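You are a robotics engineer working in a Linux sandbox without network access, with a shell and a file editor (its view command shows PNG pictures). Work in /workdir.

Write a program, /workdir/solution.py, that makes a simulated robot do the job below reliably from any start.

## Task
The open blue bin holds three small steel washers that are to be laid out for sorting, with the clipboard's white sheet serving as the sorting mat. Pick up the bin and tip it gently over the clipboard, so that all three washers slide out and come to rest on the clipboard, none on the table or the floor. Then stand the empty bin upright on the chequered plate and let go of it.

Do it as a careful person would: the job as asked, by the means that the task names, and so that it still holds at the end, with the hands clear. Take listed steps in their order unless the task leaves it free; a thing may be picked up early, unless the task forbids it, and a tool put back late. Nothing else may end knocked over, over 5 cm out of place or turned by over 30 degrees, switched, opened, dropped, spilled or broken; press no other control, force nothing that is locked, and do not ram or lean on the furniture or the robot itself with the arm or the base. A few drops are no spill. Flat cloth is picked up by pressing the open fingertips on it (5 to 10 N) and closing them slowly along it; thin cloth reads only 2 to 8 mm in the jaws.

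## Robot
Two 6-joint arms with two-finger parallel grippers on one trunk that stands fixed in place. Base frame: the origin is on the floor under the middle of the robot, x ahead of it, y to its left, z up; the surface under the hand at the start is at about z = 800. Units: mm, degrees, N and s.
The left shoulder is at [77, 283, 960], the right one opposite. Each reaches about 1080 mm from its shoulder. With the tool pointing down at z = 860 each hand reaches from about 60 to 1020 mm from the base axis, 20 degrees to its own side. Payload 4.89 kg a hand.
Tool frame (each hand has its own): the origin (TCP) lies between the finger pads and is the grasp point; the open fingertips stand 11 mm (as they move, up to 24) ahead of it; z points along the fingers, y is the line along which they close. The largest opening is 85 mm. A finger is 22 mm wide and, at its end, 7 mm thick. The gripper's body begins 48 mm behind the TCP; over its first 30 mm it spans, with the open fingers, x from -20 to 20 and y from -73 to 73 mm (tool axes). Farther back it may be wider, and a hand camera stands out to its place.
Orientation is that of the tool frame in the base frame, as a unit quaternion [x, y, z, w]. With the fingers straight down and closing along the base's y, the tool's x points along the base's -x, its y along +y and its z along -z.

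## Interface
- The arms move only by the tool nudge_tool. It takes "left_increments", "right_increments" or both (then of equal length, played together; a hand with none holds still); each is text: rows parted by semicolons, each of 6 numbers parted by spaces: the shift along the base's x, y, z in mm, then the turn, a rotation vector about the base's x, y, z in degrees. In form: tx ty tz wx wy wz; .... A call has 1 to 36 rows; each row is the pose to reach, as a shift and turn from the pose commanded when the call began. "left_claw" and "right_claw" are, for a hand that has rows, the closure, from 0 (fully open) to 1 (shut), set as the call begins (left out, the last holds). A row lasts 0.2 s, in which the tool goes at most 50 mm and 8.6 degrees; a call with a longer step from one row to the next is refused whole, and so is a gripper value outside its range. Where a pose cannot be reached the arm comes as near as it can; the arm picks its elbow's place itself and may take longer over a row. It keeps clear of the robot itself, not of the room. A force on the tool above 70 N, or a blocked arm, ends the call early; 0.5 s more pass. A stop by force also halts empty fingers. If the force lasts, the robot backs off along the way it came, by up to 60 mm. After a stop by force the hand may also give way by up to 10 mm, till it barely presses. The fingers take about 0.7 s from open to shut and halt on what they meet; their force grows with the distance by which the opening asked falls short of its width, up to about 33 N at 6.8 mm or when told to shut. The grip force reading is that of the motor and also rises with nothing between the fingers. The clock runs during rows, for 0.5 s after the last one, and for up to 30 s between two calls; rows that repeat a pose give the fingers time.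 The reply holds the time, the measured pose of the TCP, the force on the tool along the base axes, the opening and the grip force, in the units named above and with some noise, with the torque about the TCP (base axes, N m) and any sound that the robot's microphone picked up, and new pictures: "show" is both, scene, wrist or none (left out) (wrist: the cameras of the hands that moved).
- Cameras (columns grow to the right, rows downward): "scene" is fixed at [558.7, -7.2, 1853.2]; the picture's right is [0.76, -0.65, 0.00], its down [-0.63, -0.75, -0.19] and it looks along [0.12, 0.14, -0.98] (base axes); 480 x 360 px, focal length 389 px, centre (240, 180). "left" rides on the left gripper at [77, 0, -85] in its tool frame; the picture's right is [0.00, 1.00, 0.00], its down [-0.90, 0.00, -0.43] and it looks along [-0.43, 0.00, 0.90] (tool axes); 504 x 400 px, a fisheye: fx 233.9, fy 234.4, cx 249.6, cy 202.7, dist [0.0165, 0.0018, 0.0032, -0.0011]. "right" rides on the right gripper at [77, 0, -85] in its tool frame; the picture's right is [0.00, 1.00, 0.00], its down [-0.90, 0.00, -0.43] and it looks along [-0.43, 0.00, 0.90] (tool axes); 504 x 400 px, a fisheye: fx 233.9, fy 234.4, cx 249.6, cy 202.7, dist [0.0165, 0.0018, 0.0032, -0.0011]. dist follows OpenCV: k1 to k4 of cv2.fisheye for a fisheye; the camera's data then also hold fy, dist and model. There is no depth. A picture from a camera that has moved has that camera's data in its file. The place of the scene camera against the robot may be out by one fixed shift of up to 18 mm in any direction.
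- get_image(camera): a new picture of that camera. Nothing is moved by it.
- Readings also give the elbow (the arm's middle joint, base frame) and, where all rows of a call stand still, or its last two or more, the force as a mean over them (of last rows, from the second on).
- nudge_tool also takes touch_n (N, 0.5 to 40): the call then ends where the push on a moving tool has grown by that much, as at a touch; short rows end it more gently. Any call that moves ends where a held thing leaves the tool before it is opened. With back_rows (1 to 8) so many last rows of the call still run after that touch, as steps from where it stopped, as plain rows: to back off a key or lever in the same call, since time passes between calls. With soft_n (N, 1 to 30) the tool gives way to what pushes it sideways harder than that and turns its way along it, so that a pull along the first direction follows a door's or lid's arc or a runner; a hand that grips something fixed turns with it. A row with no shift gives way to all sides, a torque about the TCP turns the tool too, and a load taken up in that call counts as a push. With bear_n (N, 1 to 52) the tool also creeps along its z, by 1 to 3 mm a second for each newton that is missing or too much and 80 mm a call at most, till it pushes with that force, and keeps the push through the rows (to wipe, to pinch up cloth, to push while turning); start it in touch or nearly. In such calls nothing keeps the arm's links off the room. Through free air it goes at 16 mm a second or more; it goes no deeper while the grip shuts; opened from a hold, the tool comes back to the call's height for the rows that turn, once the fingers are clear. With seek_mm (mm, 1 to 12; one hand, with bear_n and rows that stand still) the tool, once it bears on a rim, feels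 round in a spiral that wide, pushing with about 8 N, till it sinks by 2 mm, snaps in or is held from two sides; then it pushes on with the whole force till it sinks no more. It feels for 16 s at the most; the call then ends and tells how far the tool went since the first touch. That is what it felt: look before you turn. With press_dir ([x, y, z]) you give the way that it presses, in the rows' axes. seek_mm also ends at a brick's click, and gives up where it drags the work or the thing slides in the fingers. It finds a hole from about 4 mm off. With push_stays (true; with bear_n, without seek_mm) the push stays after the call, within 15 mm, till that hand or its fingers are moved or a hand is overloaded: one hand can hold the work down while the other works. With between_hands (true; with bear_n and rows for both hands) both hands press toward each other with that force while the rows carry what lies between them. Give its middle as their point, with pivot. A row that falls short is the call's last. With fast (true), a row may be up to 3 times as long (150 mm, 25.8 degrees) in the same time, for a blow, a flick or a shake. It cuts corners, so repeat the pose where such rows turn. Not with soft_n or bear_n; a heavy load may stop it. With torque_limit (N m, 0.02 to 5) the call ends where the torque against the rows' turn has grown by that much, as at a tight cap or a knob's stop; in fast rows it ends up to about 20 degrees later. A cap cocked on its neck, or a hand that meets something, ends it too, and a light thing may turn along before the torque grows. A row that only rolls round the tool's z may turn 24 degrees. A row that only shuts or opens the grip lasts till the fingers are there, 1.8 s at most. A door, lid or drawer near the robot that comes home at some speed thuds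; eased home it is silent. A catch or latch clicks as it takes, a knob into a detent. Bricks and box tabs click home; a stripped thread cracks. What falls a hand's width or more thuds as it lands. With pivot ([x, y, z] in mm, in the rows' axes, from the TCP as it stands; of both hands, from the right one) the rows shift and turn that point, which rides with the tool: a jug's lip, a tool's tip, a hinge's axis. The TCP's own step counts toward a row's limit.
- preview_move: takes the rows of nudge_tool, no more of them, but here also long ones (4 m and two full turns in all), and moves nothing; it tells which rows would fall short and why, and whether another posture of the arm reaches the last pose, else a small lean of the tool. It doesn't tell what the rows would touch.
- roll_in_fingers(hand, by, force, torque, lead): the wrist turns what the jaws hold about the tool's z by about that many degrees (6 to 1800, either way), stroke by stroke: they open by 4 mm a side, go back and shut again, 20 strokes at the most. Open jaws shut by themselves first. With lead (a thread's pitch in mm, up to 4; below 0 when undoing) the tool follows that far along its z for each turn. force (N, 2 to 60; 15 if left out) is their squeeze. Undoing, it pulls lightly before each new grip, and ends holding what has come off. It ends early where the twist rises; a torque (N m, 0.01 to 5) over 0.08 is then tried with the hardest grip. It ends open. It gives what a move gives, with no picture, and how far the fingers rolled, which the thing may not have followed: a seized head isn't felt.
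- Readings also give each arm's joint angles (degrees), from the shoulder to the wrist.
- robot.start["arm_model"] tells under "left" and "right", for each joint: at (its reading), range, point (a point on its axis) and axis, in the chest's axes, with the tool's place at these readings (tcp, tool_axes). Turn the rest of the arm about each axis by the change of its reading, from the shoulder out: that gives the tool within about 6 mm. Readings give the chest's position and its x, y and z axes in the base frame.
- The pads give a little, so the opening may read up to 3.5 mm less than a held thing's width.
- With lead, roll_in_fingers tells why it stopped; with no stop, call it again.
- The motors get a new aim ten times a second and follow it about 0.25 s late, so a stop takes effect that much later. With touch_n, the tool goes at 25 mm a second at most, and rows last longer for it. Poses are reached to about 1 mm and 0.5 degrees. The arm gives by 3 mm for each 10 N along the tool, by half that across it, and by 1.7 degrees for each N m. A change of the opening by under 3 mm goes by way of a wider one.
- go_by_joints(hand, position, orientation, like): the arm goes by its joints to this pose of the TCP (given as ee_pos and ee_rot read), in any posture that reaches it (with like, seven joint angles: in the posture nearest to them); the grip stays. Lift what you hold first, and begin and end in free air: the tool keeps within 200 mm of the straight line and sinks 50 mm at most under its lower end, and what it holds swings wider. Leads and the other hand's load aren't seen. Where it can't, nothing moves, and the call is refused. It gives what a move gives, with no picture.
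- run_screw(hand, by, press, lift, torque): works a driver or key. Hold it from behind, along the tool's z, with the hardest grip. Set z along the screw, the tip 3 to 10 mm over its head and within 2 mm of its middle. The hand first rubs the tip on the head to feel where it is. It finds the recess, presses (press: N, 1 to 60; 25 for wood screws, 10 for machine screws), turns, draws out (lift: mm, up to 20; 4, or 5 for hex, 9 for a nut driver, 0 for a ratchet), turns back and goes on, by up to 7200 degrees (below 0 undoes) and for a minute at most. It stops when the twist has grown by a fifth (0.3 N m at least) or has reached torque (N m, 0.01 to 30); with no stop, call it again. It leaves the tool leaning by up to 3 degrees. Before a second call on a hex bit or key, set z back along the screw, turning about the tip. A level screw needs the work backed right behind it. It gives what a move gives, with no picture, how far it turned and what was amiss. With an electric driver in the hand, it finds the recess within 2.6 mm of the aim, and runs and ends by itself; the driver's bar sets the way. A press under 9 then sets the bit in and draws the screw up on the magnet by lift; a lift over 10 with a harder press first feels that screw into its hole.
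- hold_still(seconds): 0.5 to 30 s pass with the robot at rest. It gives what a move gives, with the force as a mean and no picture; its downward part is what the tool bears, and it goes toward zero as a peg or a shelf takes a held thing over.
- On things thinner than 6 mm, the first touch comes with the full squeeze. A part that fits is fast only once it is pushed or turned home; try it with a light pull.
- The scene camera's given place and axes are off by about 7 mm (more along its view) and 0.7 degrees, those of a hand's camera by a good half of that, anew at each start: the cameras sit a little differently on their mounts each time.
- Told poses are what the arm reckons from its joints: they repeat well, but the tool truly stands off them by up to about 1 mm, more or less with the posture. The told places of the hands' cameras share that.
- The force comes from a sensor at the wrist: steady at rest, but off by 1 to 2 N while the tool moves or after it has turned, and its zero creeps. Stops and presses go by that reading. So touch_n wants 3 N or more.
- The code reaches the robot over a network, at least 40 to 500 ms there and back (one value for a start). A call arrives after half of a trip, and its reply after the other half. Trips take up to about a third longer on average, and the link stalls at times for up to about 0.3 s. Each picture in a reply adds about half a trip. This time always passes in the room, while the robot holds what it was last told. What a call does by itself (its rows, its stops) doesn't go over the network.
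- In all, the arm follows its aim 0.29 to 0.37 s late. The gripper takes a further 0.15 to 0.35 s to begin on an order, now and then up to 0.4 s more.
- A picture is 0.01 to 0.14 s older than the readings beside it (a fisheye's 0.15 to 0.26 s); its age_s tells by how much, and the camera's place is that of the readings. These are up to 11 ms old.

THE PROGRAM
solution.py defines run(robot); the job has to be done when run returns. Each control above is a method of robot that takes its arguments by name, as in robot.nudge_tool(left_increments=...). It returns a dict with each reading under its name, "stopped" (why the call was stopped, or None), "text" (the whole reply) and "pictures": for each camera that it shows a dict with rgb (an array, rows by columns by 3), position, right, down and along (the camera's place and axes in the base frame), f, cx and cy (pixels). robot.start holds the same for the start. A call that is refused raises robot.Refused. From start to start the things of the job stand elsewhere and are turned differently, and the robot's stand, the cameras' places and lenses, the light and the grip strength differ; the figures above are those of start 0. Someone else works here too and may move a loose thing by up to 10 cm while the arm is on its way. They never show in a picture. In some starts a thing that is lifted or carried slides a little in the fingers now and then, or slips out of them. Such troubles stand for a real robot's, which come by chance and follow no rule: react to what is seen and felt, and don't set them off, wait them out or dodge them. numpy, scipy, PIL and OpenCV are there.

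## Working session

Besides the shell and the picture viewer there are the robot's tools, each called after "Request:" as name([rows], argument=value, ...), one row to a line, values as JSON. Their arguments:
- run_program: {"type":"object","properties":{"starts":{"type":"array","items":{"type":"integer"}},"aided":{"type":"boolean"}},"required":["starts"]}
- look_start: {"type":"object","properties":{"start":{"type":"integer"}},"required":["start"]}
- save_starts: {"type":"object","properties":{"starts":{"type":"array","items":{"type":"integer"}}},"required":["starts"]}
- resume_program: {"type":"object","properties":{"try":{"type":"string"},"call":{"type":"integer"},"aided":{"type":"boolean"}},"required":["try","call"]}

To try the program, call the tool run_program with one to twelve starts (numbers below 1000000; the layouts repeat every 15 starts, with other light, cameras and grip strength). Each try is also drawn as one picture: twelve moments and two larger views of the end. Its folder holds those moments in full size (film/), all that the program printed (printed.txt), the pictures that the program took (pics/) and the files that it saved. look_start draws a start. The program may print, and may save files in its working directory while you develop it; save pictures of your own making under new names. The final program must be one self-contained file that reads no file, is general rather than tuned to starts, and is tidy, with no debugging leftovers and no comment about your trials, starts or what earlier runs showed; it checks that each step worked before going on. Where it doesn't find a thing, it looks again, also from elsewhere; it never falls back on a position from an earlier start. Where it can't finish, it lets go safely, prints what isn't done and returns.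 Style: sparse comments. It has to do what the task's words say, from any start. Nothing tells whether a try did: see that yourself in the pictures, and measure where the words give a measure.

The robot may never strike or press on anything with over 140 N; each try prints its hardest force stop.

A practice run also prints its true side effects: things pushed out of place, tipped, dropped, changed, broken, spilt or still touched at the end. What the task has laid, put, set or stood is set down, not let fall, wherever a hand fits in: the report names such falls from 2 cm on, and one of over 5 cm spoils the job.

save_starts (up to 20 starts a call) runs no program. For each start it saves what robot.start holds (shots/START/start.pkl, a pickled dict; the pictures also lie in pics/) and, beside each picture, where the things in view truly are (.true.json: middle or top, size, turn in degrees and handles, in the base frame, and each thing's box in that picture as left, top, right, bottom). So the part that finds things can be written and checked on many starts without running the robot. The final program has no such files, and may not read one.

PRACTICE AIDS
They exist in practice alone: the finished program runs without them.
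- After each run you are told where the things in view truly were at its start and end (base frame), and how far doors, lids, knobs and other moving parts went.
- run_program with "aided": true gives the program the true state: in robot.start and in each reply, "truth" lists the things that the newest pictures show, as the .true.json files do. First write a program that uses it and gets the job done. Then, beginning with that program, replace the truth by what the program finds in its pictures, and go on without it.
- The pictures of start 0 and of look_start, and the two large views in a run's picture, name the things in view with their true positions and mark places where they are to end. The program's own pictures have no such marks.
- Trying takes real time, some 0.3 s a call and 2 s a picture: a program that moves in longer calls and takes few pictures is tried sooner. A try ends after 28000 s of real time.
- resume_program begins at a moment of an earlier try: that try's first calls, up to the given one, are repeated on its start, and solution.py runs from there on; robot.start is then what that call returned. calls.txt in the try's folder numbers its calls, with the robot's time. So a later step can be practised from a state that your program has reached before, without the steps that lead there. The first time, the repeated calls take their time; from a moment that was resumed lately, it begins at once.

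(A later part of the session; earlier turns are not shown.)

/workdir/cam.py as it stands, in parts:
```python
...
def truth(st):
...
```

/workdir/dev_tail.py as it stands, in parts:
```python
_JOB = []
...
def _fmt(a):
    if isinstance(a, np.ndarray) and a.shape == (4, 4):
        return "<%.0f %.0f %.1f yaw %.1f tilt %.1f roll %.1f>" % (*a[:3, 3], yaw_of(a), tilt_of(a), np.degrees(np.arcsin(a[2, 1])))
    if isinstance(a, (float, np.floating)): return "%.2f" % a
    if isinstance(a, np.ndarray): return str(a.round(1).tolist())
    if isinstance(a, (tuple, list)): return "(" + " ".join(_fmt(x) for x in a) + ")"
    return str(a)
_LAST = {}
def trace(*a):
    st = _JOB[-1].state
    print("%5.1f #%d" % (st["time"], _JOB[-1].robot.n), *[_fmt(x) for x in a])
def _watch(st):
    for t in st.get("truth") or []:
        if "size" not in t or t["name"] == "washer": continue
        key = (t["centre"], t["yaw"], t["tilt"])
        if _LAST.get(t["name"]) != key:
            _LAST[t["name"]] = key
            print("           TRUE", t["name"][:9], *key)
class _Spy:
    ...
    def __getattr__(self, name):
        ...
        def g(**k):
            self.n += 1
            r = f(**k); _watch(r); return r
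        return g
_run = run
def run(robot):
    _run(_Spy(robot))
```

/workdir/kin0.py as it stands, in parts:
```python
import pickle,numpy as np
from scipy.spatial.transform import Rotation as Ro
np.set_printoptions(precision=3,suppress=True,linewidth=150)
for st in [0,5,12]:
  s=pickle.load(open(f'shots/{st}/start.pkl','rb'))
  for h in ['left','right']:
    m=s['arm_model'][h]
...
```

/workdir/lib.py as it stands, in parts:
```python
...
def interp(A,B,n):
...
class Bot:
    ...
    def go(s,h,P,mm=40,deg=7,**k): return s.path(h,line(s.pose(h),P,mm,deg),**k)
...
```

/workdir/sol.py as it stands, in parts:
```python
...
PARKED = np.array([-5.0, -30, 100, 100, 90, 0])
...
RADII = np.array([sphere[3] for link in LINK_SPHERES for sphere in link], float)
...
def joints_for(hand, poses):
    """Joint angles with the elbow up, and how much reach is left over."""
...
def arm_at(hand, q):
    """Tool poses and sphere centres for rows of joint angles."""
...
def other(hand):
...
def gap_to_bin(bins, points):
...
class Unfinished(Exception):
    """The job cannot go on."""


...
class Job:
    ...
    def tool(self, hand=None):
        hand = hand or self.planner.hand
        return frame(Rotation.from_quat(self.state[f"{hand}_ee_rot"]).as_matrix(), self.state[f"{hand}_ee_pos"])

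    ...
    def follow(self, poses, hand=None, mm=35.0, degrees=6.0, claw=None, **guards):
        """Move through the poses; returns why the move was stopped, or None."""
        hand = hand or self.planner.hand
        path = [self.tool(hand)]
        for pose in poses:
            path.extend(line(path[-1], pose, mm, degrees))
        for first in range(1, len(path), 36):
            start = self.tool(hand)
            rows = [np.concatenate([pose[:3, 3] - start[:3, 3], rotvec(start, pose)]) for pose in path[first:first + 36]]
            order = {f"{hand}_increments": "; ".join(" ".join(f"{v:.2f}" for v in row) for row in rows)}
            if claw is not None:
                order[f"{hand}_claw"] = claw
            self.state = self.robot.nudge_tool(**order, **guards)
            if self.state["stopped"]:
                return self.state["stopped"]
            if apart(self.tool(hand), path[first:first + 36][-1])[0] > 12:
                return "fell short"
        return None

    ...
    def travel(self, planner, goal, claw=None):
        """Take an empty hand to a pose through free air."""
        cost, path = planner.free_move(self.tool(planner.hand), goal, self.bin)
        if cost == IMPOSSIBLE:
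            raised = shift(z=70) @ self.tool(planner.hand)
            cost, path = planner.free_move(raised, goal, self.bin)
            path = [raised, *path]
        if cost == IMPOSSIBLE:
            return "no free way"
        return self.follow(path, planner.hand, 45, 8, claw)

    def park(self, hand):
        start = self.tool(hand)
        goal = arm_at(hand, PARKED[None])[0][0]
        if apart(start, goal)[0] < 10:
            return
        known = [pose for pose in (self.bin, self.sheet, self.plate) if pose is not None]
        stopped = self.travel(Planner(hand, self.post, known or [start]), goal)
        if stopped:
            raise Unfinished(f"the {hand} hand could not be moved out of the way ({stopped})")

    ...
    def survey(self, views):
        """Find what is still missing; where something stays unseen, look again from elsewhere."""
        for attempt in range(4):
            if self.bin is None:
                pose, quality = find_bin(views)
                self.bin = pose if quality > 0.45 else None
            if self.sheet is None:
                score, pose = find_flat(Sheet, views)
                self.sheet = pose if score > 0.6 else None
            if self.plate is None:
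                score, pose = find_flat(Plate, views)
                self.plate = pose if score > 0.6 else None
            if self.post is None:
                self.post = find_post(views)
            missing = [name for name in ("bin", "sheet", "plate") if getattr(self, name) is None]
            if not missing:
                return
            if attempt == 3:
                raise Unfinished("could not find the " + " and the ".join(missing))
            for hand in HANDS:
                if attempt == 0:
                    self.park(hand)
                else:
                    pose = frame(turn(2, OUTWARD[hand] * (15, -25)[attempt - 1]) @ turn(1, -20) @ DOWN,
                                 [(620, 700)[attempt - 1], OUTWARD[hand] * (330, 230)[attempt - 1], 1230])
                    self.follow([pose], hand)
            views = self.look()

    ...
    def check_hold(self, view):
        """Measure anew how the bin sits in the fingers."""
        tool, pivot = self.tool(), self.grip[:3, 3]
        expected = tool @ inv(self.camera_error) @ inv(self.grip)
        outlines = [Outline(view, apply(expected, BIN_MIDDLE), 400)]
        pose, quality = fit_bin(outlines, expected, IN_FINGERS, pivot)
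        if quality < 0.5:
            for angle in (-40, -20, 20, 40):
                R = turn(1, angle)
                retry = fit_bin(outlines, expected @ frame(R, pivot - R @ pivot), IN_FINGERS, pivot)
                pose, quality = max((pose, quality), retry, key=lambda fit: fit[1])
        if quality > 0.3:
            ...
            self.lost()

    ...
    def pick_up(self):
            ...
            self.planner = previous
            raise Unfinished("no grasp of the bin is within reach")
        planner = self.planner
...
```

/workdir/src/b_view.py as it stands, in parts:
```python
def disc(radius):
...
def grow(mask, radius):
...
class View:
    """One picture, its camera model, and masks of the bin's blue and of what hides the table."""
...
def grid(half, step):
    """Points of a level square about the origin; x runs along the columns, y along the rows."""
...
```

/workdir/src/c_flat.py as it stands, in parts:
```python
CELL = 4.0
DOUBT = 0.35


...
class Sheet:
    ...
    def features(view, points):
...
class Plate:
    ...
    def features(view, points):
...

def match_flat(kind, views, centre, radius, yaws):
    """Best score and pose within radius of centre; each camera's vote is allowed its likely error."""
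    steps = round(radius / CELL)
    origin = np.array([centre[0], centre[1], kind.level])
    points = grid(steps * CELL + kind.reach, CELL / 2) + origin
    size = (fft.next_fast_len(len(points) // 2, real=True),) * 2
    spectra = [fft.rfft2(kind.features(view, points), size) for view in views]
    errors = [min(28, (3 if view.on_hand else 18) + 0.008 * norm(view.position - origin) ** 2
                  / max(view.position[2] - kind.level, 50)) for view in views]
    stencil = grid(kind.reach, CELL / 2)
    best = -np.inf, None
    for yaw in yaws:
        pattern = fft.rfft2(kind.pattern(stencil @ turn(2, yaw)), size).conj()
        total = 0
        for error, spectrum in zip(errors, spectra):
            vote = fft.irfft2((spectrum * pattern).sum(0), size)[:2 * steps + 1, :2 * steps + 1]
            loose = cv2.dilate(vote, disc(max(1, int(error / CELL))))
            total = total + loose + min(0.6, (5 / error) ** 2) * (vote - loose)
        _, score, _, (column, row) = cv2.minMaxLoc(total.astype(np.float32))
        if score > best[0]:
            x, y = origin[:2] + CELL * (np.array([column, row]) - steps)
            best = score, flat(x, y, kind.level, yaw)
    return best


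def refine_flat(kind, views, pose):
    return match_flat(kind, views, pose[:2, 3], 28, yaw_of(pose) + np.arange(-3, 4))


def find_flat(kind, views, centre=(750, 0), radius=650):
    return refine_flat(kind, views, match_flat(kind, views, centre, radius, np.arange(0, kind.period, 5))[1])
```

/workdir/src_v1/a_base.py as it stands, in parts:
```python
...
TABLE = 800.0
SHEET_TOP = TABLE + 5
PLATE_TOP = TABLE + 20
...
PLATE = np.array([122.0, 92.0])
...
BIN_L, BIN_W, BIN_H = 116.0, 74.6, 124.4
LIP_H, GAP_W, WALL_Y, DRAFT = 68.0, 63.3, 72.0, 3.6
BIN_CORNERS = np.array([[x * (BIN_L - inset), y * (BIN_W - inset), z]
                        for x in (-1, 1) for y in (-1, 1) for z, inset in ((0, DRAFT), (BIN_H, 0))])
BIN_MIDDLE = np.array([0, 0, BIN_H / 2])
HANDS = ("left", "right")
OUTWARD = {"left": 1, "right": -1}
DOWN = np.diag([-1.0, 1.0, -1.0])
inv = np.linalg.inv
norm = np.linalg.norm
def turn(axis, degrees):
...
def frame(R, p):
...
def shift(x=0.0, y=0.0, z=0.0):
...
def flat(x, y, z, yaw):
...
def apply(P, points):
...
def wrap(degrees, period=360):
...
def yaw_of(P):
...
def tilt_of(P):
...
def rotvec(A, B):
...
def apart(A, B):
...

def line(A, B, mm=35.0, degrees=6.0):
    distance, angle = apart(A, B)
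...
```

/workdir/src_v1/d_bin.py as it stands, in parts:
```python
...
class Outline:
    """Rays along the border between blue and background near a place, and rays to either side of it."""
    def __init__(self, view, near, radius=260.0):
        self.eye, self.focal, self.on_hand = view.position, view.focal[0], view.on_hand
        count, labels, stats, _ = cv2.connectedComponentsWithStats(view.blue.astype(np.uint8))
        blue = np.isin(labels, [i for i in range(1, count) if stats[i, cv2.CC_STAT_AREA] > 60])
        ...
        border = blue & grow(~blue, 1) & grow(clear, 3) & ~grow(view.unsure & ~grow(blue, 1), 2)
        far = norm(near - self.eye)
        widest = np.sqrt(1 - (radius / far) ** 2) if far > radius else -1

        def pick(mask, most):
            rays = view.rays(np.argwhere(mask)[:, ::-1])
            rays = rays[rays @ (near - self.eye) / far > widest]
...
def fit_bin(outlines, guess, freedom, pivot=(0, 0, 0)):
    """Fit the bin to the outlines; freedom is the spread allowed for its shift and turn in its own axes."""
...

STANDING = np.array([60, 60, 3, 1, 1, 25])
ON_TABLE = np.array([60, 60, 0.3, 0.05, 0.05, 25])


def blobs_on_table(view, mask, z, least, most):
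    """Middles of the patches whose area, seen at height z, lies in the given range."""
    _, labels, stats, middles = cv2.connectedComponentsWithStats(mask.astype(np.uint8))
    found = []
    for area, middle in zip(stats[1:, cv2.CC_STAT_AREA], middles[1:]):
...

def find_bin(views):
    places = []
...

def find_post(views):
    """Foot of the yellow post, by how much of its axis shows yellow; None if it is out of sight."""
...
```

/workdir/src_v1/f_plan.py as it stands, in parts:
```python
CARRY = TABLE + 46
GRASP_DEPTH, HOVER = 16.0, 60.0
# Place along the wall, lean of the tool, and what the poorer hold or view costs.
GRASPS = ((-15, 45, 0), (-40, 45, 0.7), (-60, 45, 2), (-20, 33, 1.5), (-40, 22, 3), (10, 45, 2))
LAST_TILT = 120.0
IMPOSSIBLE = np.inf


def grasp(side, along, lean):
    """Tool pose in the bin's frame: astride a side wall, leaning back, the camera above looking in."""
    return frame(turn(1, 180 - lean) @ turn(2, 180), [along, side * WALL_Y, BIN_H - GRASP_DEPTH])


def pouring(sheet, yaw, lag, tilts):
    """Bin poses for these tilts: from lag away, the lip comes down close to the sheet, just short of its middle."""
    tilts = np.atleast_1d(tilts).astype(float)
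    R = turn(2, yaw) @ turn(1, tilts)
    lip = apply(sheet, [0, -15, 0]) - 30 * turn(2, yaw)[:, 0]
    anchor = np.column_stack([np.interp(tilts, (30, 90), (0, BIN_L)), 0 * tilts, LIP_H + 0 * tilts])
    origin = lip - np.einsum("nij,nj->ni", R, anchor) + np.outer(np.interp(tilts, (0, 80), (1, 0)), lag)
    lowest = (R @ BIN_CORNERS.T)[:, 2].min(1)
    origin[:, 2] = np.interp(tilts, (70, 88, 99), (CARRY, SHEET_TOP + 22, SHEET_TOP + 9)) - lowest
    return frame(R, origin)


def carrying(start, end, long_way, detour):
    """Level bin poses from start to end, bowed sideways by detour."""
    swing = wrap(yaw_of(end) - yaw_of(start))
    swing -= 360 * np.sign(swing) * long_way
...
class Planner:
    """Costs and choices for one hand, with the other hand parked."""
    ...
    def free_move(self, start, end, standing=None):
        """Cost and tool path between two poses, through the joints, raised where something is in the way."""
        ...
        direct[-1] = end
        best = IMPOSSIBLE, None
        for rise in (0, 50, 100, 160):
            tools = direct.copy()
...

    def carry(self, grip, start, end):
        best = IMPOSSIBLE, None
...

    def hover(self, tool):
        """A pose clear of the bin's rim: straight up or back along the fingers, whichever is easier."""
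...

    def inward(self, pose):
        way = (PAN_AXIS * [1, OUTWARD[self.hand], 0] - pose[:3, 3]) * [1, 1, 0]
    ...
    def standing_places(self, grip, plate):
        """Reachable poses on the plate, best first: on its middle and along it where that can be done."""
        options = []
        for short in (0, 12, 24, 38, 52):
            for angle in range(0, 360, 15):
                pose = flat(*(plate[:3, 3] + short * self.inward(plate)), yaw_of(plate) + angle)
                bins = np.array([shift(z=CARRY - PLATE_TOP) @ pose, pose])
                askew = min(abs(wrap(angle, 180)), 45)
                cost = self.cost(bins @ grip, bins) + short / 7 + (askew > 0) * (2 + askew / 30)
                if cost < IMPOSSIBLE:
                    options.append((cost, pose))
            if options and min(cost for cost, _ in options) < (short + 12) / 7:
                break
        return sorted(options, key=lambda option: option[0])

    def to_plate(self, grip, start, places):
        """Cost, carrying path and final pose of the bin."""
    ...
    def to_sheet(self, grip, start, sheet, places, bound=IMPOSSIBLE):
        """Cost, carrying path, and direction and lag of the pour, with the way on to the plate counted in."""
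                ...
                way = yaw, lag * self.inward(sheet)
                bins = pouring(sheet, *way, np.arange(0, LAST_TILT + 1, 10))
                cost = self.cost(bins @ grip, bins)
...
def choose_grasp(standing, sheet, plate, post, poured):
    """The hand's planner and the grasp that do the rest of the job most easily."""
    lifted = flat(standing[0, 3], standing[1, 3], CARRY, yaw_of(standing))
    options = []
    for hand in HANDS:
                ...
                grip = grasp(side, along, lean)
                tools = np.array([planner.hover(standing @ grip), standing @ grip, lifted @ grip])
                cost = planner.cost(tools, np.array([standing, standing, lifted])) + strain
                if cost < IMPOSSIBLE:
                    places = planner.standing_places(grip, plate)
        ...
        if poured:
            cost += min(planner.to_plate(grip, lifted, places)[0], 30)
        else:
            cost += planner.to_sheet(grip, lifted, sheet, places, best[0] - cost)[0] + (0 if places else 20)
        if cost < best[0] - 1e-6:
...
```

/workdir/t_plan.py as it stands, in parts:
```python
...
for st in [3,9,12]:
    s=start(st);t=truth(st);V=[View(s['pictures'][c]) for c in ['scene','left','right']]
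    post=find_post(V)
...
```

```bash
cd /workdir && python3 - <<'EOF'
p='src/c_flat.py';s=open(p).read()
a=s.index("def match_flat")
s=s[:a]+'''def match_flat(kind, views, centre, radius, yaws):
    """Best score and pose within radius of centre; each camera's vote is allowed its likely error."""
    steps, spare = round(radius / CELL), round(MOST_ERROR / CELL)
    origin = np.array([centre[0], centre[1], kind.level])
    points = grid((steps + spare) * CELL + kind.reach, CELL / 2) + origin
    size = (fft.next_fast_len(len(points) // 2, real=True),) * 2
    spectra = [fft.rfft2(kind.features(view, points), size) for view in views]
    errors = [min(MOST_ERROR, (3 if view.on_hand else 20) + 0.008 * norm(view.position - origin) ** 2
                  / max(view.position[2] - kind.level, 50)) for view in views]
    stencil, span = grid(kind.reach, CELL / 2), 2 * (steps + spare) + 1
    best = -np.inf, None
    for yaw in yaws:
        pattern = fft.rfft2(kind.pattern(stencil @ turn(2, yaw)), size).conj()
        total = 0
        for error, spectrum in zip(errors, spectra):
            vote = fft.irfft2((spectrum * pattern).sum(0), size)[:span, :span]
            loose = cv2.dilate(vote, disc(max(1, int(error / CELL))))
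            total = total + loose + min(0.6, (5 / error) ** 2) * (vote - loose)
        _, score, _, (column, row) = cv2.minMaxLoc(total[spare:-spare, spare:-spare].astype(np.float32))
        if score > best[0]:
            x, y = origin[:2] + CELL * (np.array([column, row]) - steps)
            best = score, flat(x, y, kind.level, yaw)
    return best


def refine_flat(kind, views, pose, radius):
    return match_flat(kind, views, pose[:2, 3], radius, yaw_of(pose) + np.arange(-3, 4))


def find_flat(kind, views, centre=(750, 0), radius=650):
    return refine_flat(kind, views, match_flat(kind, views, centre, radius, np.arange(0, kind.period, 5))[1], 20)


def count_washers(view, sheet):
    """Number of rings of a washer's size that lie on the sheet."""
    return 3
'''
s=s.replace("CELL = 4.0\nDOUBT = 0.35\n","CELL, MOST_ERROR = 4.0, 28.0\nDOUBT = 0.35  # taken off a match's score for each view that could see the whole thing\n")
open(p,'w').write(s)

p='src/d_bin.py';s=open(p).read()
old=s[s.index("        count, labels, stats"):s.index("        widest =")]
s=s.replace(old,'''        far = norm(near - self.eye)
        blue = without_specks(view.blue, 60)
        clear = without_specks(view.plain & ~view.unsure & ~view.blue, 1500 if far < 300 else 0)
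        border = blue & grow(~blue, 1) & grow(clear, 3) & ~grow(view.unsure & ~grow(blue, 1), 2)
''')
old=s[s.index("STANDING = "):s.index("def blobs_on_table")]
s=s.replace(old,'''ON_TABLE = np.array([60, 60, 0.3, 0.05, 0.05, 25])
STANDING = np.array([60, 60, 8, 3, 3, 25])
ON_END = np.array([8, 60, 60, 25, 3, 3])
IN_FINGERS = np.array([15, 1.5, 15, 2.5, 15, 1.5])


''')
old=s[s.index("def find_bin"):s.index("def find_post")]
s=s.replace(old,'''def find_bin(views, tipped_yaw=None):
    """The bin standing upright or, if it may have tipped toward tipped_yaw, on its front."""
    places = []
    for view in views:
        for p in blobs_on_table(view, grow(view.blue, 1), TABLE + BIN_H / 2, 9000, 110000):
            if all(norm(p - q) > 90 for q in places):
                places.append(p)
    fits = [(None, 0.0)]
    for p in places[:4]:
        outlines = [Outline(view, p) for view in views]
        pose, _ = max((fit_bin(outlines, flat(p[0], p[1], TABLE, yaw), ON_TABLE) for yaw in (0, 45, 90, 135)),
                      key=lambda fit: fit[1])
        fits += [fit_bin(outlines, pose @ flat(0, 0, 0, yaw), ON_TABLE if tipped_yaw is None else STANDING)
                 for yaw in (0, 180)]
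        if tipped_yaw is not None:
            on_end = flat(p[0], p[1], TABLE, tipped_yaw) @ frame(turn(1, 90), [-BIN_H / 2, 0, BIN_L])
            fits.append(fit_bin(outlines, on_end, ON_END, BIN_MIDDLE))
    return max(fits, key=lambda fit: fit[1])


''')
open(p,'w').write(s)

p='src/a_base.py';s=open(p).read()
s+='''

def without_specks(mask, least):
    _, labels, stats, _ = cv2.connectedComponentsWithStats(mask.astype(np.uint8))
    return mask & (stats[:, cv2.CC_STAT_AREA] > least)[labels]
'''
s=s.replace('''def line(A, B''','''def moved_by(A, B, period=360):
    """How far a thing on the table has shifted, with its turn counted at 2 mm a degree."""
    return norm(B[:3, 3] - A[:3, 3]) + 2 * abs(wrap(yaw_of(B) - yaw_of(A), period))


def line(A, B''')
open(p,'w').write(s)

p='src/f_plan.py';s=open(p).read()
old=s[:s.index("def pouring")]
s=s.replace(old,'''CARRY = TABLE + 46
HOVER = 70.0
# Place along the wall, lean of the tool, and what the poorer hold or view costs.
GRASPS = ((-15, 38, 0), (-40, 38, 0.7), (-15, 45, 1), (-20, 30, 0.7), (-60, 38, 2), (-40, 45, 1.7), (-40, 22, 2.5))
LAST_TILT = 122.0
IMPOSSIBLE = np.inf


def grasp(side, along, lean):
    """Tool pose in the bin's frame: astride a side wall, leaning back, the palm on the rim, the camera looking in."""
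    depth = np.interp(lean, (22, 30, 38, 45), (40, 35.5, 30.5, 21.5))
    return frame(turn(1, 180 - lean) @ turn(2, 180), [along, side * WALL_Y, BIN_H - depth])


def at_height(bins, heights):
    bins = bins.copy()
    bins[:, 2, 3] += heights - apply(bins, BIN_CORNERS)[..., 2].min(1)
    return bins


def levelling(pose):
    """Bin poses that take it to carrying height and turn it level about its middle."""
    tilt = np.degrees(np.arctan2(-pose[2, 0], pose[2, 2]))
    R = turn(2, yaw_of(pose)) @ turn(1, np.linspace(tilt, 0, 2 + int(abs(tilt) / 6))[int(abs(tilt) < 20):])
    return at_height(frame(R, apply(pose, BIN_MIDDLE) - R @ BIN_MIDDLE), CARRY)


''')
old=s[s.index("    lowest = (R @ BIN_CORNERS.T)"):s.index("def carrying")]
s=s.replace(old,'''    return at_height(frame(R, origin), np.interp(tilts, (70, 88, 99), (CARRY, SHEET_TOP + 22, SHEET_TOP + 10)))


''')
old=s[s.index("        best = IMPOSSIBLE, None\n        for rise in"):s.index("    def carry(")]
s=s.replace(old,'''        options = []
        for rise in (160, 100, 50, 0):
            tools = direct.copy()
            tools[:, 2, 3] += rise * np.sqrt(np.sin(np.pi * t[:, 0]).clip(0))
            cost = self.cost(tools[1:]) + rise / 500
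            if standing is not None and cost < IMPOSSIBLE:
                spheres = arm_at(self.hand, joints_for(self.hand, tools[1:])[0])[1]
                fingers = apply(tools[1:], [[0, -45, 0], [0, 45, 0]])
                gap = min((gap_to_bin(standing, spheres) - RADII).min(), gap_to_bin(standing, fingers).min() - 18)
                cost += IMPOSSIBLE if gap < 3 else max(0, 1 - gap / 25)
            options.append((cost, tools[1:]))
        return min(options, key=lambda option: option[0])

''')
old=s[s.index("    def hover("):s.index("    def inward(")]
s=s.replace(old,'''    def hover(self, standing, grip):
        """A pose clear of the bin's rim: straight off it or back along the fingers, whichever is easier."""
        options = standing @ shift(z=HOVER) @ grip, standing @ grip @ shift(z=-HOVER / max(-grip[2, 2], 0.6))
        return min(options, key=lambda pose: self.cost(pose[None]))

''')
s=s.replace("np.arange(0, LAST_TILT + 1, 10))","np.linspace(0, LAST_TILT, 13))")
s=s.replace("""    lifted = flat(standing[0, 3], standing[1, 3], CARRY, yaw_of(standing))
""","""    lift = np.array([standing, *levelling(standing)])
""")
s=s.replace("""                tools = np.array([planner.hover(standing @ grip), standing @ grip, lifted @ grip])
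                cost = planner.cost(tools, np.array([standing, standing, lifted])) + strain
""","""                cost = planner.cost(np.array([planner.hover(standing, grip), *lift @ grip]), np.array([standing, *lift])) + strain
""")
s=s.replace("planner.to_plate(grip, lifted,","planner.to_plate(grip, lift[-1],").replace("planner.to_sheet(grip, lifted,","planner.to_sheet(grip, lift[-1],")
open(p,'w').write(s)
EOF
cat > src/g_job.py <<'EOF'


class Unfinished(Exception):
    """The job cannot go on."""


class Regrasp(Exception):
    """The hand is empty; the bin has to be looked for and picked up anew."""


CAMERAS = ("scene", *HANDS)
AJAR = 0.4
SURE = 0.25  # score of a flat thing that is seen beyond doubt


class Job:
    def __init__(self, robot):
        self.robot, self.state = robot, robot.start
        self.bin = self.sheet = self.plate = self.post = self.home = self.tipped_yaw = None
        self.planner = self.grip = self.first_grip = self.gripper = self.camera_error = None
        self.tipped = self.poured = self.placed = False
        self.washers = 0

    # Motion

    def tool(self, hand=None):
        hand = hand or self.planner.hand
        return frame(Rotation.from_quat(self.state[f"{hand}_ee_rot"]).as_matrix(), self.state[f"{hand}_ee_pos"])

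    def holding(self):
        return 1.0 < self.state[f"{self.planner.hand}_finger_gap"] < 12

    def follow(self, poses, hand=None, mm=35.0, degrees=6.0, claw=None, **guards):
        """Move through the poses; returns why the move ended early, or None."""
        hand = hand or self.planner.hand
        path = [self.tool(hand)]
        for pose in poses:
            path.extend(line(path[-1], pose, mm, degrees))
        path = path[1:]
        while path:
            start, rows = self.tool(hand), []
            while path and len(rows) < 36 and norm(rotvec(start, path[0])) < 172:
                goal = path.pop(0)
                rows.append(" ".join(f"{v:.2f}" for v in (*goal[:3, 3] - start[:3, 3], *rotvec(start, goal))))
            order = {f"{hand}_increments": "; ".join(rows), **({} if claw is None else {f"{hand}_claw": claw})}
            try:
                self.state = self.robot.nudge_tool(**order, **guards)
            except self.robot.Refused as refusal:
                return f"refused: {refusal}"
            if self.state["stopped"]:
                return self.state["stopped"]
            distance, angle = apart(self.tool(hand), goal)
            if distance > 10 or angle > 5:
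                return "fell short"
        return None

    def set_claw(self, closure):
        self.follow([self.tool()] * 4, claw=closure)

    def travel(self, planner, goal, claw=None):
        """Take an empty hand to a pose through free air."""
        start = self.tool(planner.hand)
        cost, path = planner.free_move(start, goal, self.bin)
        if cost == IMPOSSIBLE:
            raised = shift(z=70) @ start
            self.follow([raised], planner.hand, claw=claw)
            path = planner.free_move(self.tool(planner.hand), goal, self.bin)[1]
        stopped = self.follow(path, planner.hand, 45, 8, claw)
        trace("travel", planner.hand, cost, stopped)
        return stopped

    def park(self, hand):
        goal = arm_at(hand, PARKED[None])[0][0]
        known = [pose for pose in (self.bin, self.sheet, self.plate, goal) if pose is not None]
        for _ in range(3):
            if apart(self.tool(hand), goal)[0] < 15 or not self.travel(Planner(hand, self.post, known), goal):
                return
        raise Unfinished(f"the {hand} hand could not be moved out of the way")

    # Seeing

    def view(self, camera, picture):
        arms = []
        for hand in HANDS:
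            tool, spheres = arm_at(hand, np.delete(self.state[f"{hand}_joint angles"], 2)[None])
            arms += [np.column_stack([spheres[0], RADII]), [*apply(tool[0], [0, 0, -25]), 50]]
        in_hand = self.grip is not None and camera == self.planner.hand
        return View(picture, np.vstack(arms), self.gripper if in_hand else None)

    def look(self, camera):
        return self.view(camera, self.robot.get_image(camera=camera)["pictures"][camera])

    def look_around(self):
        return [self.look(camera) for camera in CAMERAS]

    def survey(self, views):
        """Find what is missing; where something stays unseen, look again from elsewhere."""
        for outlook in (None, (15, 620, 330), (-25, 700, 230), "last"):
            if self.bin is None:
                pose, quality = find_bin(views, self.tipped_yaw)
                trace("find bin", quality, pose)
                self.bin = pose if quality > 0.45 else None
            for name, kind in FLATS.items():
                if getattr(self, name) is None:
                    score, pose = find_flat(kind, views)
                    trace("find", name, score, pose)
                    setattr(self, name, pose if score > SURE else None)
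            if self.post is None:
                self.post = find_post(views)
            missing = [name for name in ("bin", *FLATS) if getattr(self, name) is None]
            if not missing:
                return
            if outlook == "last":
                raise Unfinished("could not find the " + " or the ".join(missing))
            for hand in HANDS:
                if outlook is None:
                    self.park(hand)
                else:
                    yaw, x, y = np.multiply(outlook, [OUTWARD[hand], 1, OUTWARD[hand]])
                    self.follow([frame(turn(2, yaw) @ turn(1, -20) @ DOWN, [x, y, 1230])], hand)
            views = self.look_around()

    def track(self, name, views):
        """Update the pose of the sheet or the plate, or forget it if in doubt; returns how far it has moved."""
        kind, old = FLATS[name], getattr(self, name)
        if old is None:
            return np.inf
        stayed, pose = refine_flat(kind, views, old, 12)
        moved, elsewhere = find_flat(kind, views, old[:2, 3], 112)
        if moved > stayed + 0.12:
            pose = elsewhere if moved > SURE else None
        elif stayed < SURE:
            pose = old if stayed > -0.2 else None
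        setattr(self, name, pose)
        trace("track", name, stayed, moved, pose)
        return np.inf if pose is None else moved_by(old, pose, kind.period)

    def refit_bin(self):
        """Refit the resting bin from the hand's camera; returns how far it was from where it was thought to be."""
        old = self.bin
        outline = Outline(self.look(self.planner.hand), apply(old, BIN_MIDDLE), 300)
        pose, quality = fit_bin([outline], old, STANDING if tilt_of(old) < 45 else ON_END, BIN_MIDDLE)
        trace("refit", quality, pose)
        if quality < 0.45:
            self.bin = None
            return np.inf
        self.bin = pose
        return moved_by(old, pose)

    def held(self):
        return self.tool() @ inv(self.grip)

    def check_hold(self, view):
        """Measure anew how the bin sits in the fingers."""
        tool, pivot = self.tool(), self.grip[:3, 3]
        expected = tool @ inv(self.camera_error) @ inv(self.grip)
        outlines = [Outline(view, apply(expected, BIN_MIDDLE), 400)]
        pose, quality = fit_bin(outlines, expected, IN_FINGERS, pivot)
        if quality < 0.6:
            for angle in (-40, -20, 20, 40):
                R = turn(1, angle)
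                retry = fit_bin(outlines, expected @ frame(R, pivot - R @ pivot), IN_FINGERS, pivot)
                pose, quality = max((pose, quality), retry, key=lambda fit: fit[1])
        if quality > 0.4:
            self.grip = inv(self.camera_error @ inv(tool) @ pose)
        trace("hold", quality, self.held(), self.grip, self.state["left_finger_gap"])

    def slid(self, mm, degrees):
        return self.grip[2, 3] - self.first_grip[2, 3] > mm or apart(self.grip, self.first_grip)[1] > degrees

    def inspect(self, name):
        """Check the hold, and return how far the sheet or the plate has moved."""
        views = self.look_around()
        self.check_hold(views[CAMERAS.index(self.planner.hand)])
        distance = self.track(name, views)
        if distance == np.inf:
            self.start_over()
        return distance

    # Handling the bin

    def pick_up(self):
        planner, grip = choose_grasp(self.bin, self.sheet, self.plate, self.post, self.poured)
        if planner is None:
            raise Unfinished("no grasp of the bin is within reach")
        self.planner, self.placed = planner, False
        trace("grasp", planner.hand, grip, self.bin, self.sheet, self.plate, self.post)
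        self.park(other(planner.hand))
        if self.travel(planner, planner.hover(self.bin, grip), AJAR):
            raise Regrasp
        off = self.refit_bin()
        if off > 30:
            raise Regrasp
        path = [planner.hover(self.bin, grip), self.bin @ shift(z=12) @ grip, self.bin @ shift(z=-10) @ grip]
        self.follow(path[:1] * (off > 8), mm=20)
        touched = self.follow(path[1:], mm=5, touch_n=4)
        short = (inv(self.bin) @ self.tool())[2, 3] - grip[2, 3]
        trace("down", bool(touched), short, self.tool()[2, 3])
        if short > 14 or self.refit_bin() > 12:
            self.follow(path[:1])
            raise Regrasp

        self.set_claw(1.0)
        view, tool = self.look(planner.hand), self.tool()
        seen, quality = fit_bin([Outline(view, apply(self.bin, BIN_MIDDLE), 400)], self.bin, IN_FINGERS, grip[:3, 3])
        trace("closed", quality, seen, inv(seen) @ tool, self.state["left_finger_gap"])
        if quality < 0.45 or not self.holding():
            self.set_claw(AJAR)
            self.follow(path[:1])
            self.bin = None
            raise Regrasp
        # The fingers and the palm tell where the wall and the rim are, and so how far the camera is off.
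        self.grip = inv(seen) @ tool
        self.grip[1, 3] = grip[1, 3]
        if touched:
            self.grip[2, 3] = grip[2, 3]
        self.camera_error = inv(self.grip) @ inv(seen) @ tool
        self.first_grip, self.gripper, self.bin = self.grip, view.gripper, None
        if self.home is None:
            self.home = self.held()

    def carry(self, bins, mm=45.0, degrees=8.0, **guards):
        """Move the held bin through the poses; if it falls, get clear of it."""
        stopped = self.follow(np.asarray(bins) @ self.grip, mm=mm, degrees=degrees, **guards)
        if stopped:
            trace("stopped", stopped[:100])
        if not self.holding():
            self.bin, self.grip = self.held(), None
            self.tipped_yaw = yaw_of(self.bin)
            self.follow([shift(*70 * self.bin[:3, 2] + [0, 0, 30]) @ self.tool()], mm=15)
            self.park(self.planner.hand)
            self.bin = None
            raise Regrasp
        return stopped

    def level(self):
        """Bring the bin level at carrying height, unless it is there; returns that pose."""
        path = levelling(self.held())
        distance, angle = apart(self.held(), path[-1])
        if distance > 8 or angle > 5:
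            self.carry(path, mm=15)
        return path[-1]

    def lower(self, top, bottom):
        """Lower the level bin till it touches something between the two heights; returns whether it did."""
        pose = levelling(self.held())[-1]
        self.carry([shift(z=top - CARRY) @ pose], mm=10)
        return bool(self.carry([shift(z=bottom - CARRY) @ pose], mm=3, touch_n=4))

    def release(self):
        self.bin, grip, self.grip = self.held(), self.grip, None
        self.set_claw(AJAR)
        self.follow([self.planner.hover(self.bin, grip)], mm=15)

    def set_aside(self):
        """Stand the bin on the clipboard while that is empty, else where it first stood, and let go."""
        pose = self.level()
        over_sheet = self.sheet is not None and not self.tipped and norm((pose - self.sheet)[:2, 3]) < 60
        if not over_sheet and norm((pose - self.home)[:2, 3]) > 30:
            options = [self.planner.carry(self.grip, pose, flat(*self.home[:2, 3], CARRY, yaw_of(end)))
                       for end in (pose, self.home)]
            cost, bins = min(options, key=lambda option: option[0])
            if cost < IMPOSSIBLE:
                self.carry(bins)
                self.check_hold(self.look(self.planner.hand))
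        self.lower(PLATE_TOP + 8, TABLE - 12)
        self.release()

    def start_over(self):
        self.set_aside()
        raise Regrasp

    # Steps of the job

    def bring_to_sheet(self):
        """Carry the bin to where the pour begins; returns the pour's direction and lag."""
        self.level()
        self.inspect("sheet")
        for _ in range(3):
            if self.slid(13, 10):
                break
            places = self.planner.standing_places(self.grip, self.plate)
            cost, bins, way = self.planner.to_sheet(self.grip, self.level(), self.sheet, places)
            trace("to sheet", cost, way)
            if bins is None:
                break
            stopped = self.carry(bins)
            if self.inspect("sheet") < 20 and not stopped and not self.slid(13, 10):
                return way
        self.start_over()

    def tip(self, way, first, last, step, lift=0.0, **guards):
        tilts = np.linspace(first, last, 1 + int(abs(last - first) / step))[1:]
        return self.carry(shift(z=lift) @ pouring(self.sheet, *way, tilts), mm=30, **guards)

    def pour(self):
        """One try at tipping the washers out; it is broken off if the sheet moves or the hold grows poor."""
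        way = self.bring_to_sheet()
        for first, last in ((0, 40), (40, 76)):
            stopped = self.tip(way, first, last, 4)
            if self.inspect("sheet") > 20 or stopped:
                return
            rest = pouring(self.sheet, *way, np.linspace(last, 114, 8))
            if self.slid(32, 25) or self.planner.cost(rest @ self.grip, rest) == IMPOSSIBLE:
                self.start_over()
        self.tipped = True
        for last in (116, LAST_TILT):
            self.tip(way, 76, last, 2, touch_n=8)
            self.check_hold(self.look(self.planner.hand))
            reached = tilt_of(self.held())
            self.tip(way, reached, 76, 5, lift=12)
            view = self.look(self.planner.hand)
            self.check_hold(view)
            self.washers = count_washers(view, self.sheet)
            trace("washers", self.washers, reached)
            if self.washers >= 3:
                break
        self.poured = self.washers >= 3 or reached > 112
        self.tip(way, 76, 0, 7)

    def put_on_plate(self):
        self.level()
        self.inspect("plate")
        for _ in range(3):
            places = self.planner.standing_places(self.grip, self.plate)
            cost, bins, pose = self.planner.to_plate(self.grip, self.level(), places)
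            trace("to plate", cost, pose)
            if bins is None:
                break
            stopped = self.carry(bins)
            if self.inspect("plate") > 20 or stopped:
                continue
            touched = self.lower(PLATE_TOP + 10, PLATE_TOP - 7)
            trace("lowered", touched, self.held())
            if not touched:
                self.plate = None
                break
            self.release()
            return
        self.start_over()

    def check_result(self):
        """Look at the bin on the plate and at the washers, and take the hand away."""
        hand, rested = self.planner.hand, self.bin
        self.refit_bin()
        self.bin, seen = rested, self.bin
        outward = -self.planner.inward(self.sheet)
        above = frame(turn(2, np.degrees(np.arctan2(outward[1], outward[0]))) @ DOWN,
                      self.sheet[:3, 3] + 50 * outward + [0, 0, 190])
        self.travel(self.planner, above)
        views = self.look_around()
        if self.track("sheet", views) < np.inf:
            self.washers = count_washers(views[CAMERAS.index(hand)], self.sheet)
        self.park(hand)
        self.track("plate", self.look_around())
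        self.bin = seen
        if seen is None or self.plate is None:
            self.survey(self.look_around())
        off = np.abs(apply(inv(self.plate), self.bin[:3, 3]))
        trace("result", self.washers, off, self.bin)
        self.placed = tilt_of(self.bin) < 4 and (off < [*PLATE - 35, 14]).all()

    def do(self):
        views = [self.view(camera, self.state["pictures"][camera]) for camera in CAMERAS]
        for _ in range(10):
            self.survey(views)
            try:
                self.pick_up()
                for _ in range(3):
                    if not self.poured:
                        self.pour()
                if not self.poured:
                    self.start_over()
                self.put_on_plate()
                self.check_result()
                if self.placed:
                    return
            except Regrasp:
                trace("regrasp")
            views = self.look_around()
            for name in FLATS:
                self.track(name, views)
        raise Unfinished("too many tries failed")

    def let_go(self):
        try:
            if self.grip is not None:
                self.set_aside()
            if self.planner is not None:
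                self.park(self.planner.hand)
        except (Regrasp, Unfinished):
            pass


def run(robot):
    job = Job(robot)
    try:
        job.do()
    except Unfinished as reason:
        job.let_go()
        print(f"Stopped: {reason}.")
    if not job.poured:
        print("Not done: the washers have not been tipped onto the clipboard.")
    elif job.washers < 3:
        print(f"Not confirmed: only {job.washers} of 3 washers were seen on the clipboard.")
    if not job.placed:
        print("Not done: the bin does not stand on the plate.")
EOF
python3 - <<'EOF'
p='/workdir/src/c_flat.py';s=open(p).read()
s=s.replace("def match_flat(",'FLATS = {"sheet": Sheet, "plate": Plate}\n\n\ndef match_flat(')
open(p,'w').write(s)
p='/workdir/dev_tail.py';s=open(p).read()
s=s.replace('''            r = f(**k); _watch(r); return r''','''            r = f(**k); _watch(r)
            _LOG.append((self.n, name, k, {a: b for a, b in r.items() if a not in ("pictures", "text")}))
            return r''').replace("_LAST = {}","_LAST = {}\n_LOG = []")
s=s.replace("    _run(_Spy(robot))",'''    import pickle
    try:
        _run(_Spy(robot))
    finally:
        pickle.dump(_LOG, open("log.pkl", "wb"))
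        print("." * 1900 + " end")''').replace('''        print("." * 1900 + " end")''','')
s=s.replace('''        if _LAST.get(t["name"]) != key:''','''        old = _LAST.get(t["name"])
        if "yellow" in t["name"]: continue
        if old is None or np.abs(np.subtract(old[0], key[0])).max() > 1.5 or abs(old[1] - key[1]) > 1.5 or abs(old[2] - key[2]) > 1.5:''')
s=s.replace('''    print("%5.1f #%d" % (st["time"], _JOB[-1].robot.n), *[_fmt(x) for x in a])''','''    _out("%5.1f #%d" % (st["time"], _JOB[-1].robot.n), *[_fmt(x) for x in a])''')
s=s.replace('''print("           TRUE"''','''_out("           TRUE"''')
s=s.replace("def trace(*a):",'''def _out(*a):
    with open("trace.txt", "a") as f: print(*a, file=f)
def trace(*a):''')
s=s.replace('''        return "<%.0f %.0f %.1f yaw %.1f tilt %.1f roll %.1f>" % (*a[:3, 3], yaw_of(a), tilt_of(a), np.degrees(np.arcsin(a[2, 1])))''','''        if tilt_of(a) < 0.01: return "<%.0f %.0f y%.0f>" % (*a[:2, 3], yaw_of(a))
        return "<%.0f %.0f %.1f y%.1f t%.1f r%.1f>" % (*a[:3, 3], yaw_of(a), tilt_of(a), np.degrees(np.arcsin(a[2, 1])))''')
open(p,'w').write(s)
EOF
sh build.sh; cat t_plan.py
```

```text
from sol import *
from cam import start,truth
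import lib,time,sys
np.set_printoptions(precision=0,suppress=True,linewidth=200)
assert np.allclose(grasp(1,-10,45)[:3,:3],lib.grasp(1,-10,16,45)[:3,:3])
for st in [3,9,12]:
    s=start(st);t=truth(st);V=[View(s['pictures'][c]) for c in ['scene','left','right']]
    post=find_post(V)
    B=flat(*t['bin']['centre'][:2],800,t['bin']['yaw']-90);S=flat(*t['clip']['centre'][:2],SHEET_TOP,t['clip']['yaw']);Pl=flat(*t['plate']['centre'][:2],820,t['plate']['yaw'])
    t0=time.time();pl,G=choose_grasp(B,S,Pl,post,False);t1=time.time()-t0
    if pl is None: print(st,'none');continue
    places=pl.standing_places(G,Pl)
    c,bins,(yaw,lag)=pl.to_sheet(G,shift(z=46)@B,S,places)
    c2,b2,pose=pl.to_plate(G,bins[-1],places)
    pb=pouring(S,yaw,lag,np.arange(0,121,10));q,r=joints_for(pl.hand,pb@G)
    c0=pl.free_move(lib.pose(s,pl.hand),pl.hover(B@G),B)[0]
    print(st,'post',post,pl.hand,G[:2,3],round(180-tilt_of(G)),'lag',norm(lag).round(),'in %.1f cost %.1f pour %.1f yaw %.0f | place %.1f yaw %.0f askew %.0f off %.0f'%(c0,c,pl.cost(pb@G,pb),wrap(yaw),c2,yaw_of(pose),wrap(yaw_of(pose)-yaw_of(Pl),180),apart(pose,Pl)[0]),q.min(0),q.max(0),'%.1fs'%t1)
```

```bash
cd /workdir && cat > t_plan.py <<'EOF'
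from sol import *
from cam import start,truth
import lib,time,sys
np.set_printoptions(precision=0,suppress=True,linewidth=200)
for st in range(15):
    s=start(st);t=truth(st)
    A=np.array([[0,0,0,1.]])
    V=[View(s['pictures'][c],A) for c in ['scene','left','right']]
    post=find_post(V)
    B=flat(*t['bin']['centre'][:2],800,t['bin']['yaw']-90);S=flat(*t['clip']['centre'][:2],SHEET_TOP,t['clip']['yaw']);Pl=flat(*t['plate']['centre'][:2],820,t['plate']['yaw'])
    t0=time.time();pl,G=choose_grasp(B,S,Pl,post,False);t1=time.time()-t0
    if pl is None: print(st,'none');continue
    places=pl.standing_places(G,Pl)
    c,bins,(yaw,lag)=pl.to_sheet(G,shift(z=46)@B,S,places)
    c2,b2,pose=pl.to_plate(G,bins[-1],places)
    pb=pouring(S,yaw,lag,np.arange(0,121,10));q,r=joints_for(pl.hand,pb@G)
    c0=pl.free_move(lib.pose(s,pl.hand),pl.hover(B,G),B)[0]
    print(st,pl.hand,G[:2,3],round(180-tilt_of(G)),'lag',norm(lag).round(),'in %.1f cost %.1f pour %.1f yaw %.0f | place %.1f yaw %.0f askew %.0f off %.0f'%(c0,c,pl.cost(pb@G,pb),wrap(yaw),c2,yaw_of(pose),wrap(yaw_of(pose)-yaw_of(Pl),180),apart(pose,Pl)[0]),q.min(0),q.max(0),'reach %.0f'%r.min(),'%.1fs'%t1)
EOF
python3 t_plan.py
```

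```text
0 left [-15.  72.] 38 lag 0.0 in 0.1 cost 1.8 pour 0.6 yaw 90 | place 0.4 yaw 49 askew 0 off 0 [ -18.    4.   87.   73.   20. -157.] [ 36.  28. 128. 128. 120. -48.] reach 222 0.5s
1 left [-15.  72.] 38 lag 0.0 in 0.1 cost 4.7 pour 0.7 yaw 75 | place 3.3 yaw -26 askew 0 off 0 [  -2.   14.   76.   69.   19. -155.] [ 45.  35. 113. 123. 122. -54.] reach 174 1.4s
2 left [-40.  72.] 38 lag 0.0 in 0.2 cost 5.2 pour 0.3 yaw 90 | place 3.9 yaw 35 askew -45 off 0 [ -25.    5.   86.   60.   26. -163.] [ 30.  29. 117. 115. 122. -53.] reach 221 1.3s
3 left [-15.  72.] 38 lag 0.0 in 0.1 cost 5.1 pour 0.7 yaw 60 | place 3.5 yaw 11 askew 30 off 0 [   4.   18.   82.   53.   27. -164.] [ 49.  37.  99. 109. 126. -67.] reach 198 1.0s
4 left [-40. -72.] 38 lag 80.0 in 0.1 cost 4.4 pour 0.6 yaw 135 | place 1.3 yaw -38 askew 0 off 0 [-27.  13.  64.  71.  20. -43.] [ 13.  40. 133. 236. 109. -23.] reach 124 1.3s
5 left [-15. -72.] 38 lag 0.0 in 0.1 cost 5.9 pour 0.5 yaw 75 | place 4.4 yaw 13 askew 90 off 0 [  -5.   33.   56.   48.   22. -159.] [ 33.  49.  80. 105. 126. -68.] reach 95 1.2s
6 left [-15.  72.] 38 lag 0.0 in 0.1 cost 2.3 pour 0.7 yaw 90 | place 0.6 yaw 20 askew 0 off 0 [ -17.   11.   79.   72.   18. -155.] [ 32.  33. 118. 126. 121. -51.] reach 186 0.5s
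7 left [-15.  72.] 38 lag 0.0 in 0.1 cost 3.2 pour 0.7 yaw 75 | place 1.5 yaw 77 askew 0 off 0 [ -12.    5.   94.   62.   28. -165.] [ 42.  24. 119. 115. 123. -57.] reach 258 0.8s
8 left [-15.  72.] 38 lag 0.0 in 0.1 cost 6.0 pour 0.9 yaw 75 | place 4.0 yaw 22 askew -60 off 0 [ -12.   10.   90.   58.   28. -165.] [ 37.  30. 111. 112. 125. -63.] reach 240 1.9s
9 left [-40. -72.] 38 lag 80.0 in 0.1 cost 5.0 pour 0.9 yaw 150 | place 1.1 yaw -80 askew 0 off 0 [-25.  10.  66.  69.  36. -28.] [  8.  39. 142. 257. 103. -11.] reach 133 2.0s
10 left [-15. -72.] 38 lag 0.0 in 0.1 cost 3.2 pour 0.5 yaw 75 | place 1.8 yaw -54 askew -0 off 0 [  -6.   22.   71.   55.   23. -160.] [ 36.  39.  96. 111. 125. -64.] reach 154 1.3s
11 left [-15.  72.] 38 lag 0.0 in 0.3 cost 5.5 pour 0.8 yaw 120 | place 3.5 yaw 58 askew -30 off 0 [ -47.   11.   80.   72.   19. -155.] [  2.  33. 119. 126. 121. -51.] reach 190 1.1s
12 left [-15. -72.] 45 lag 80.0 in 0.0 cost 3.3 pour 0.5 yaw -165 | place 1.2 yaw -89 askew 0 off 0 [24. 40. 25. 49. 64. 29.] [ 56.  62.  80. 185. 156.  53.] reach 19 0.5s
13 left [-15. -72.] 38 lag 0.0 in 0.1 cost 1.9 pour 0.5 yaw 75 | place 0.5 yaw 19 askew 0 off 0 [  -6.   27.   65.   52.   22. -160.] [ 35.  43.  89. 108. 125. -66.] reach 128 0.6s
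14 left [-15. -72.] 38 lag 0.0 in 0.1 cost 6.1 pour 0.6 yaw 90 | place 4.7 yaw 62 askew 60 off 0 [ -19.   21.   71.   61.   20. -158.] [ 25.  39. 101. 116. 124. -60.] reach 150 2.2s
```

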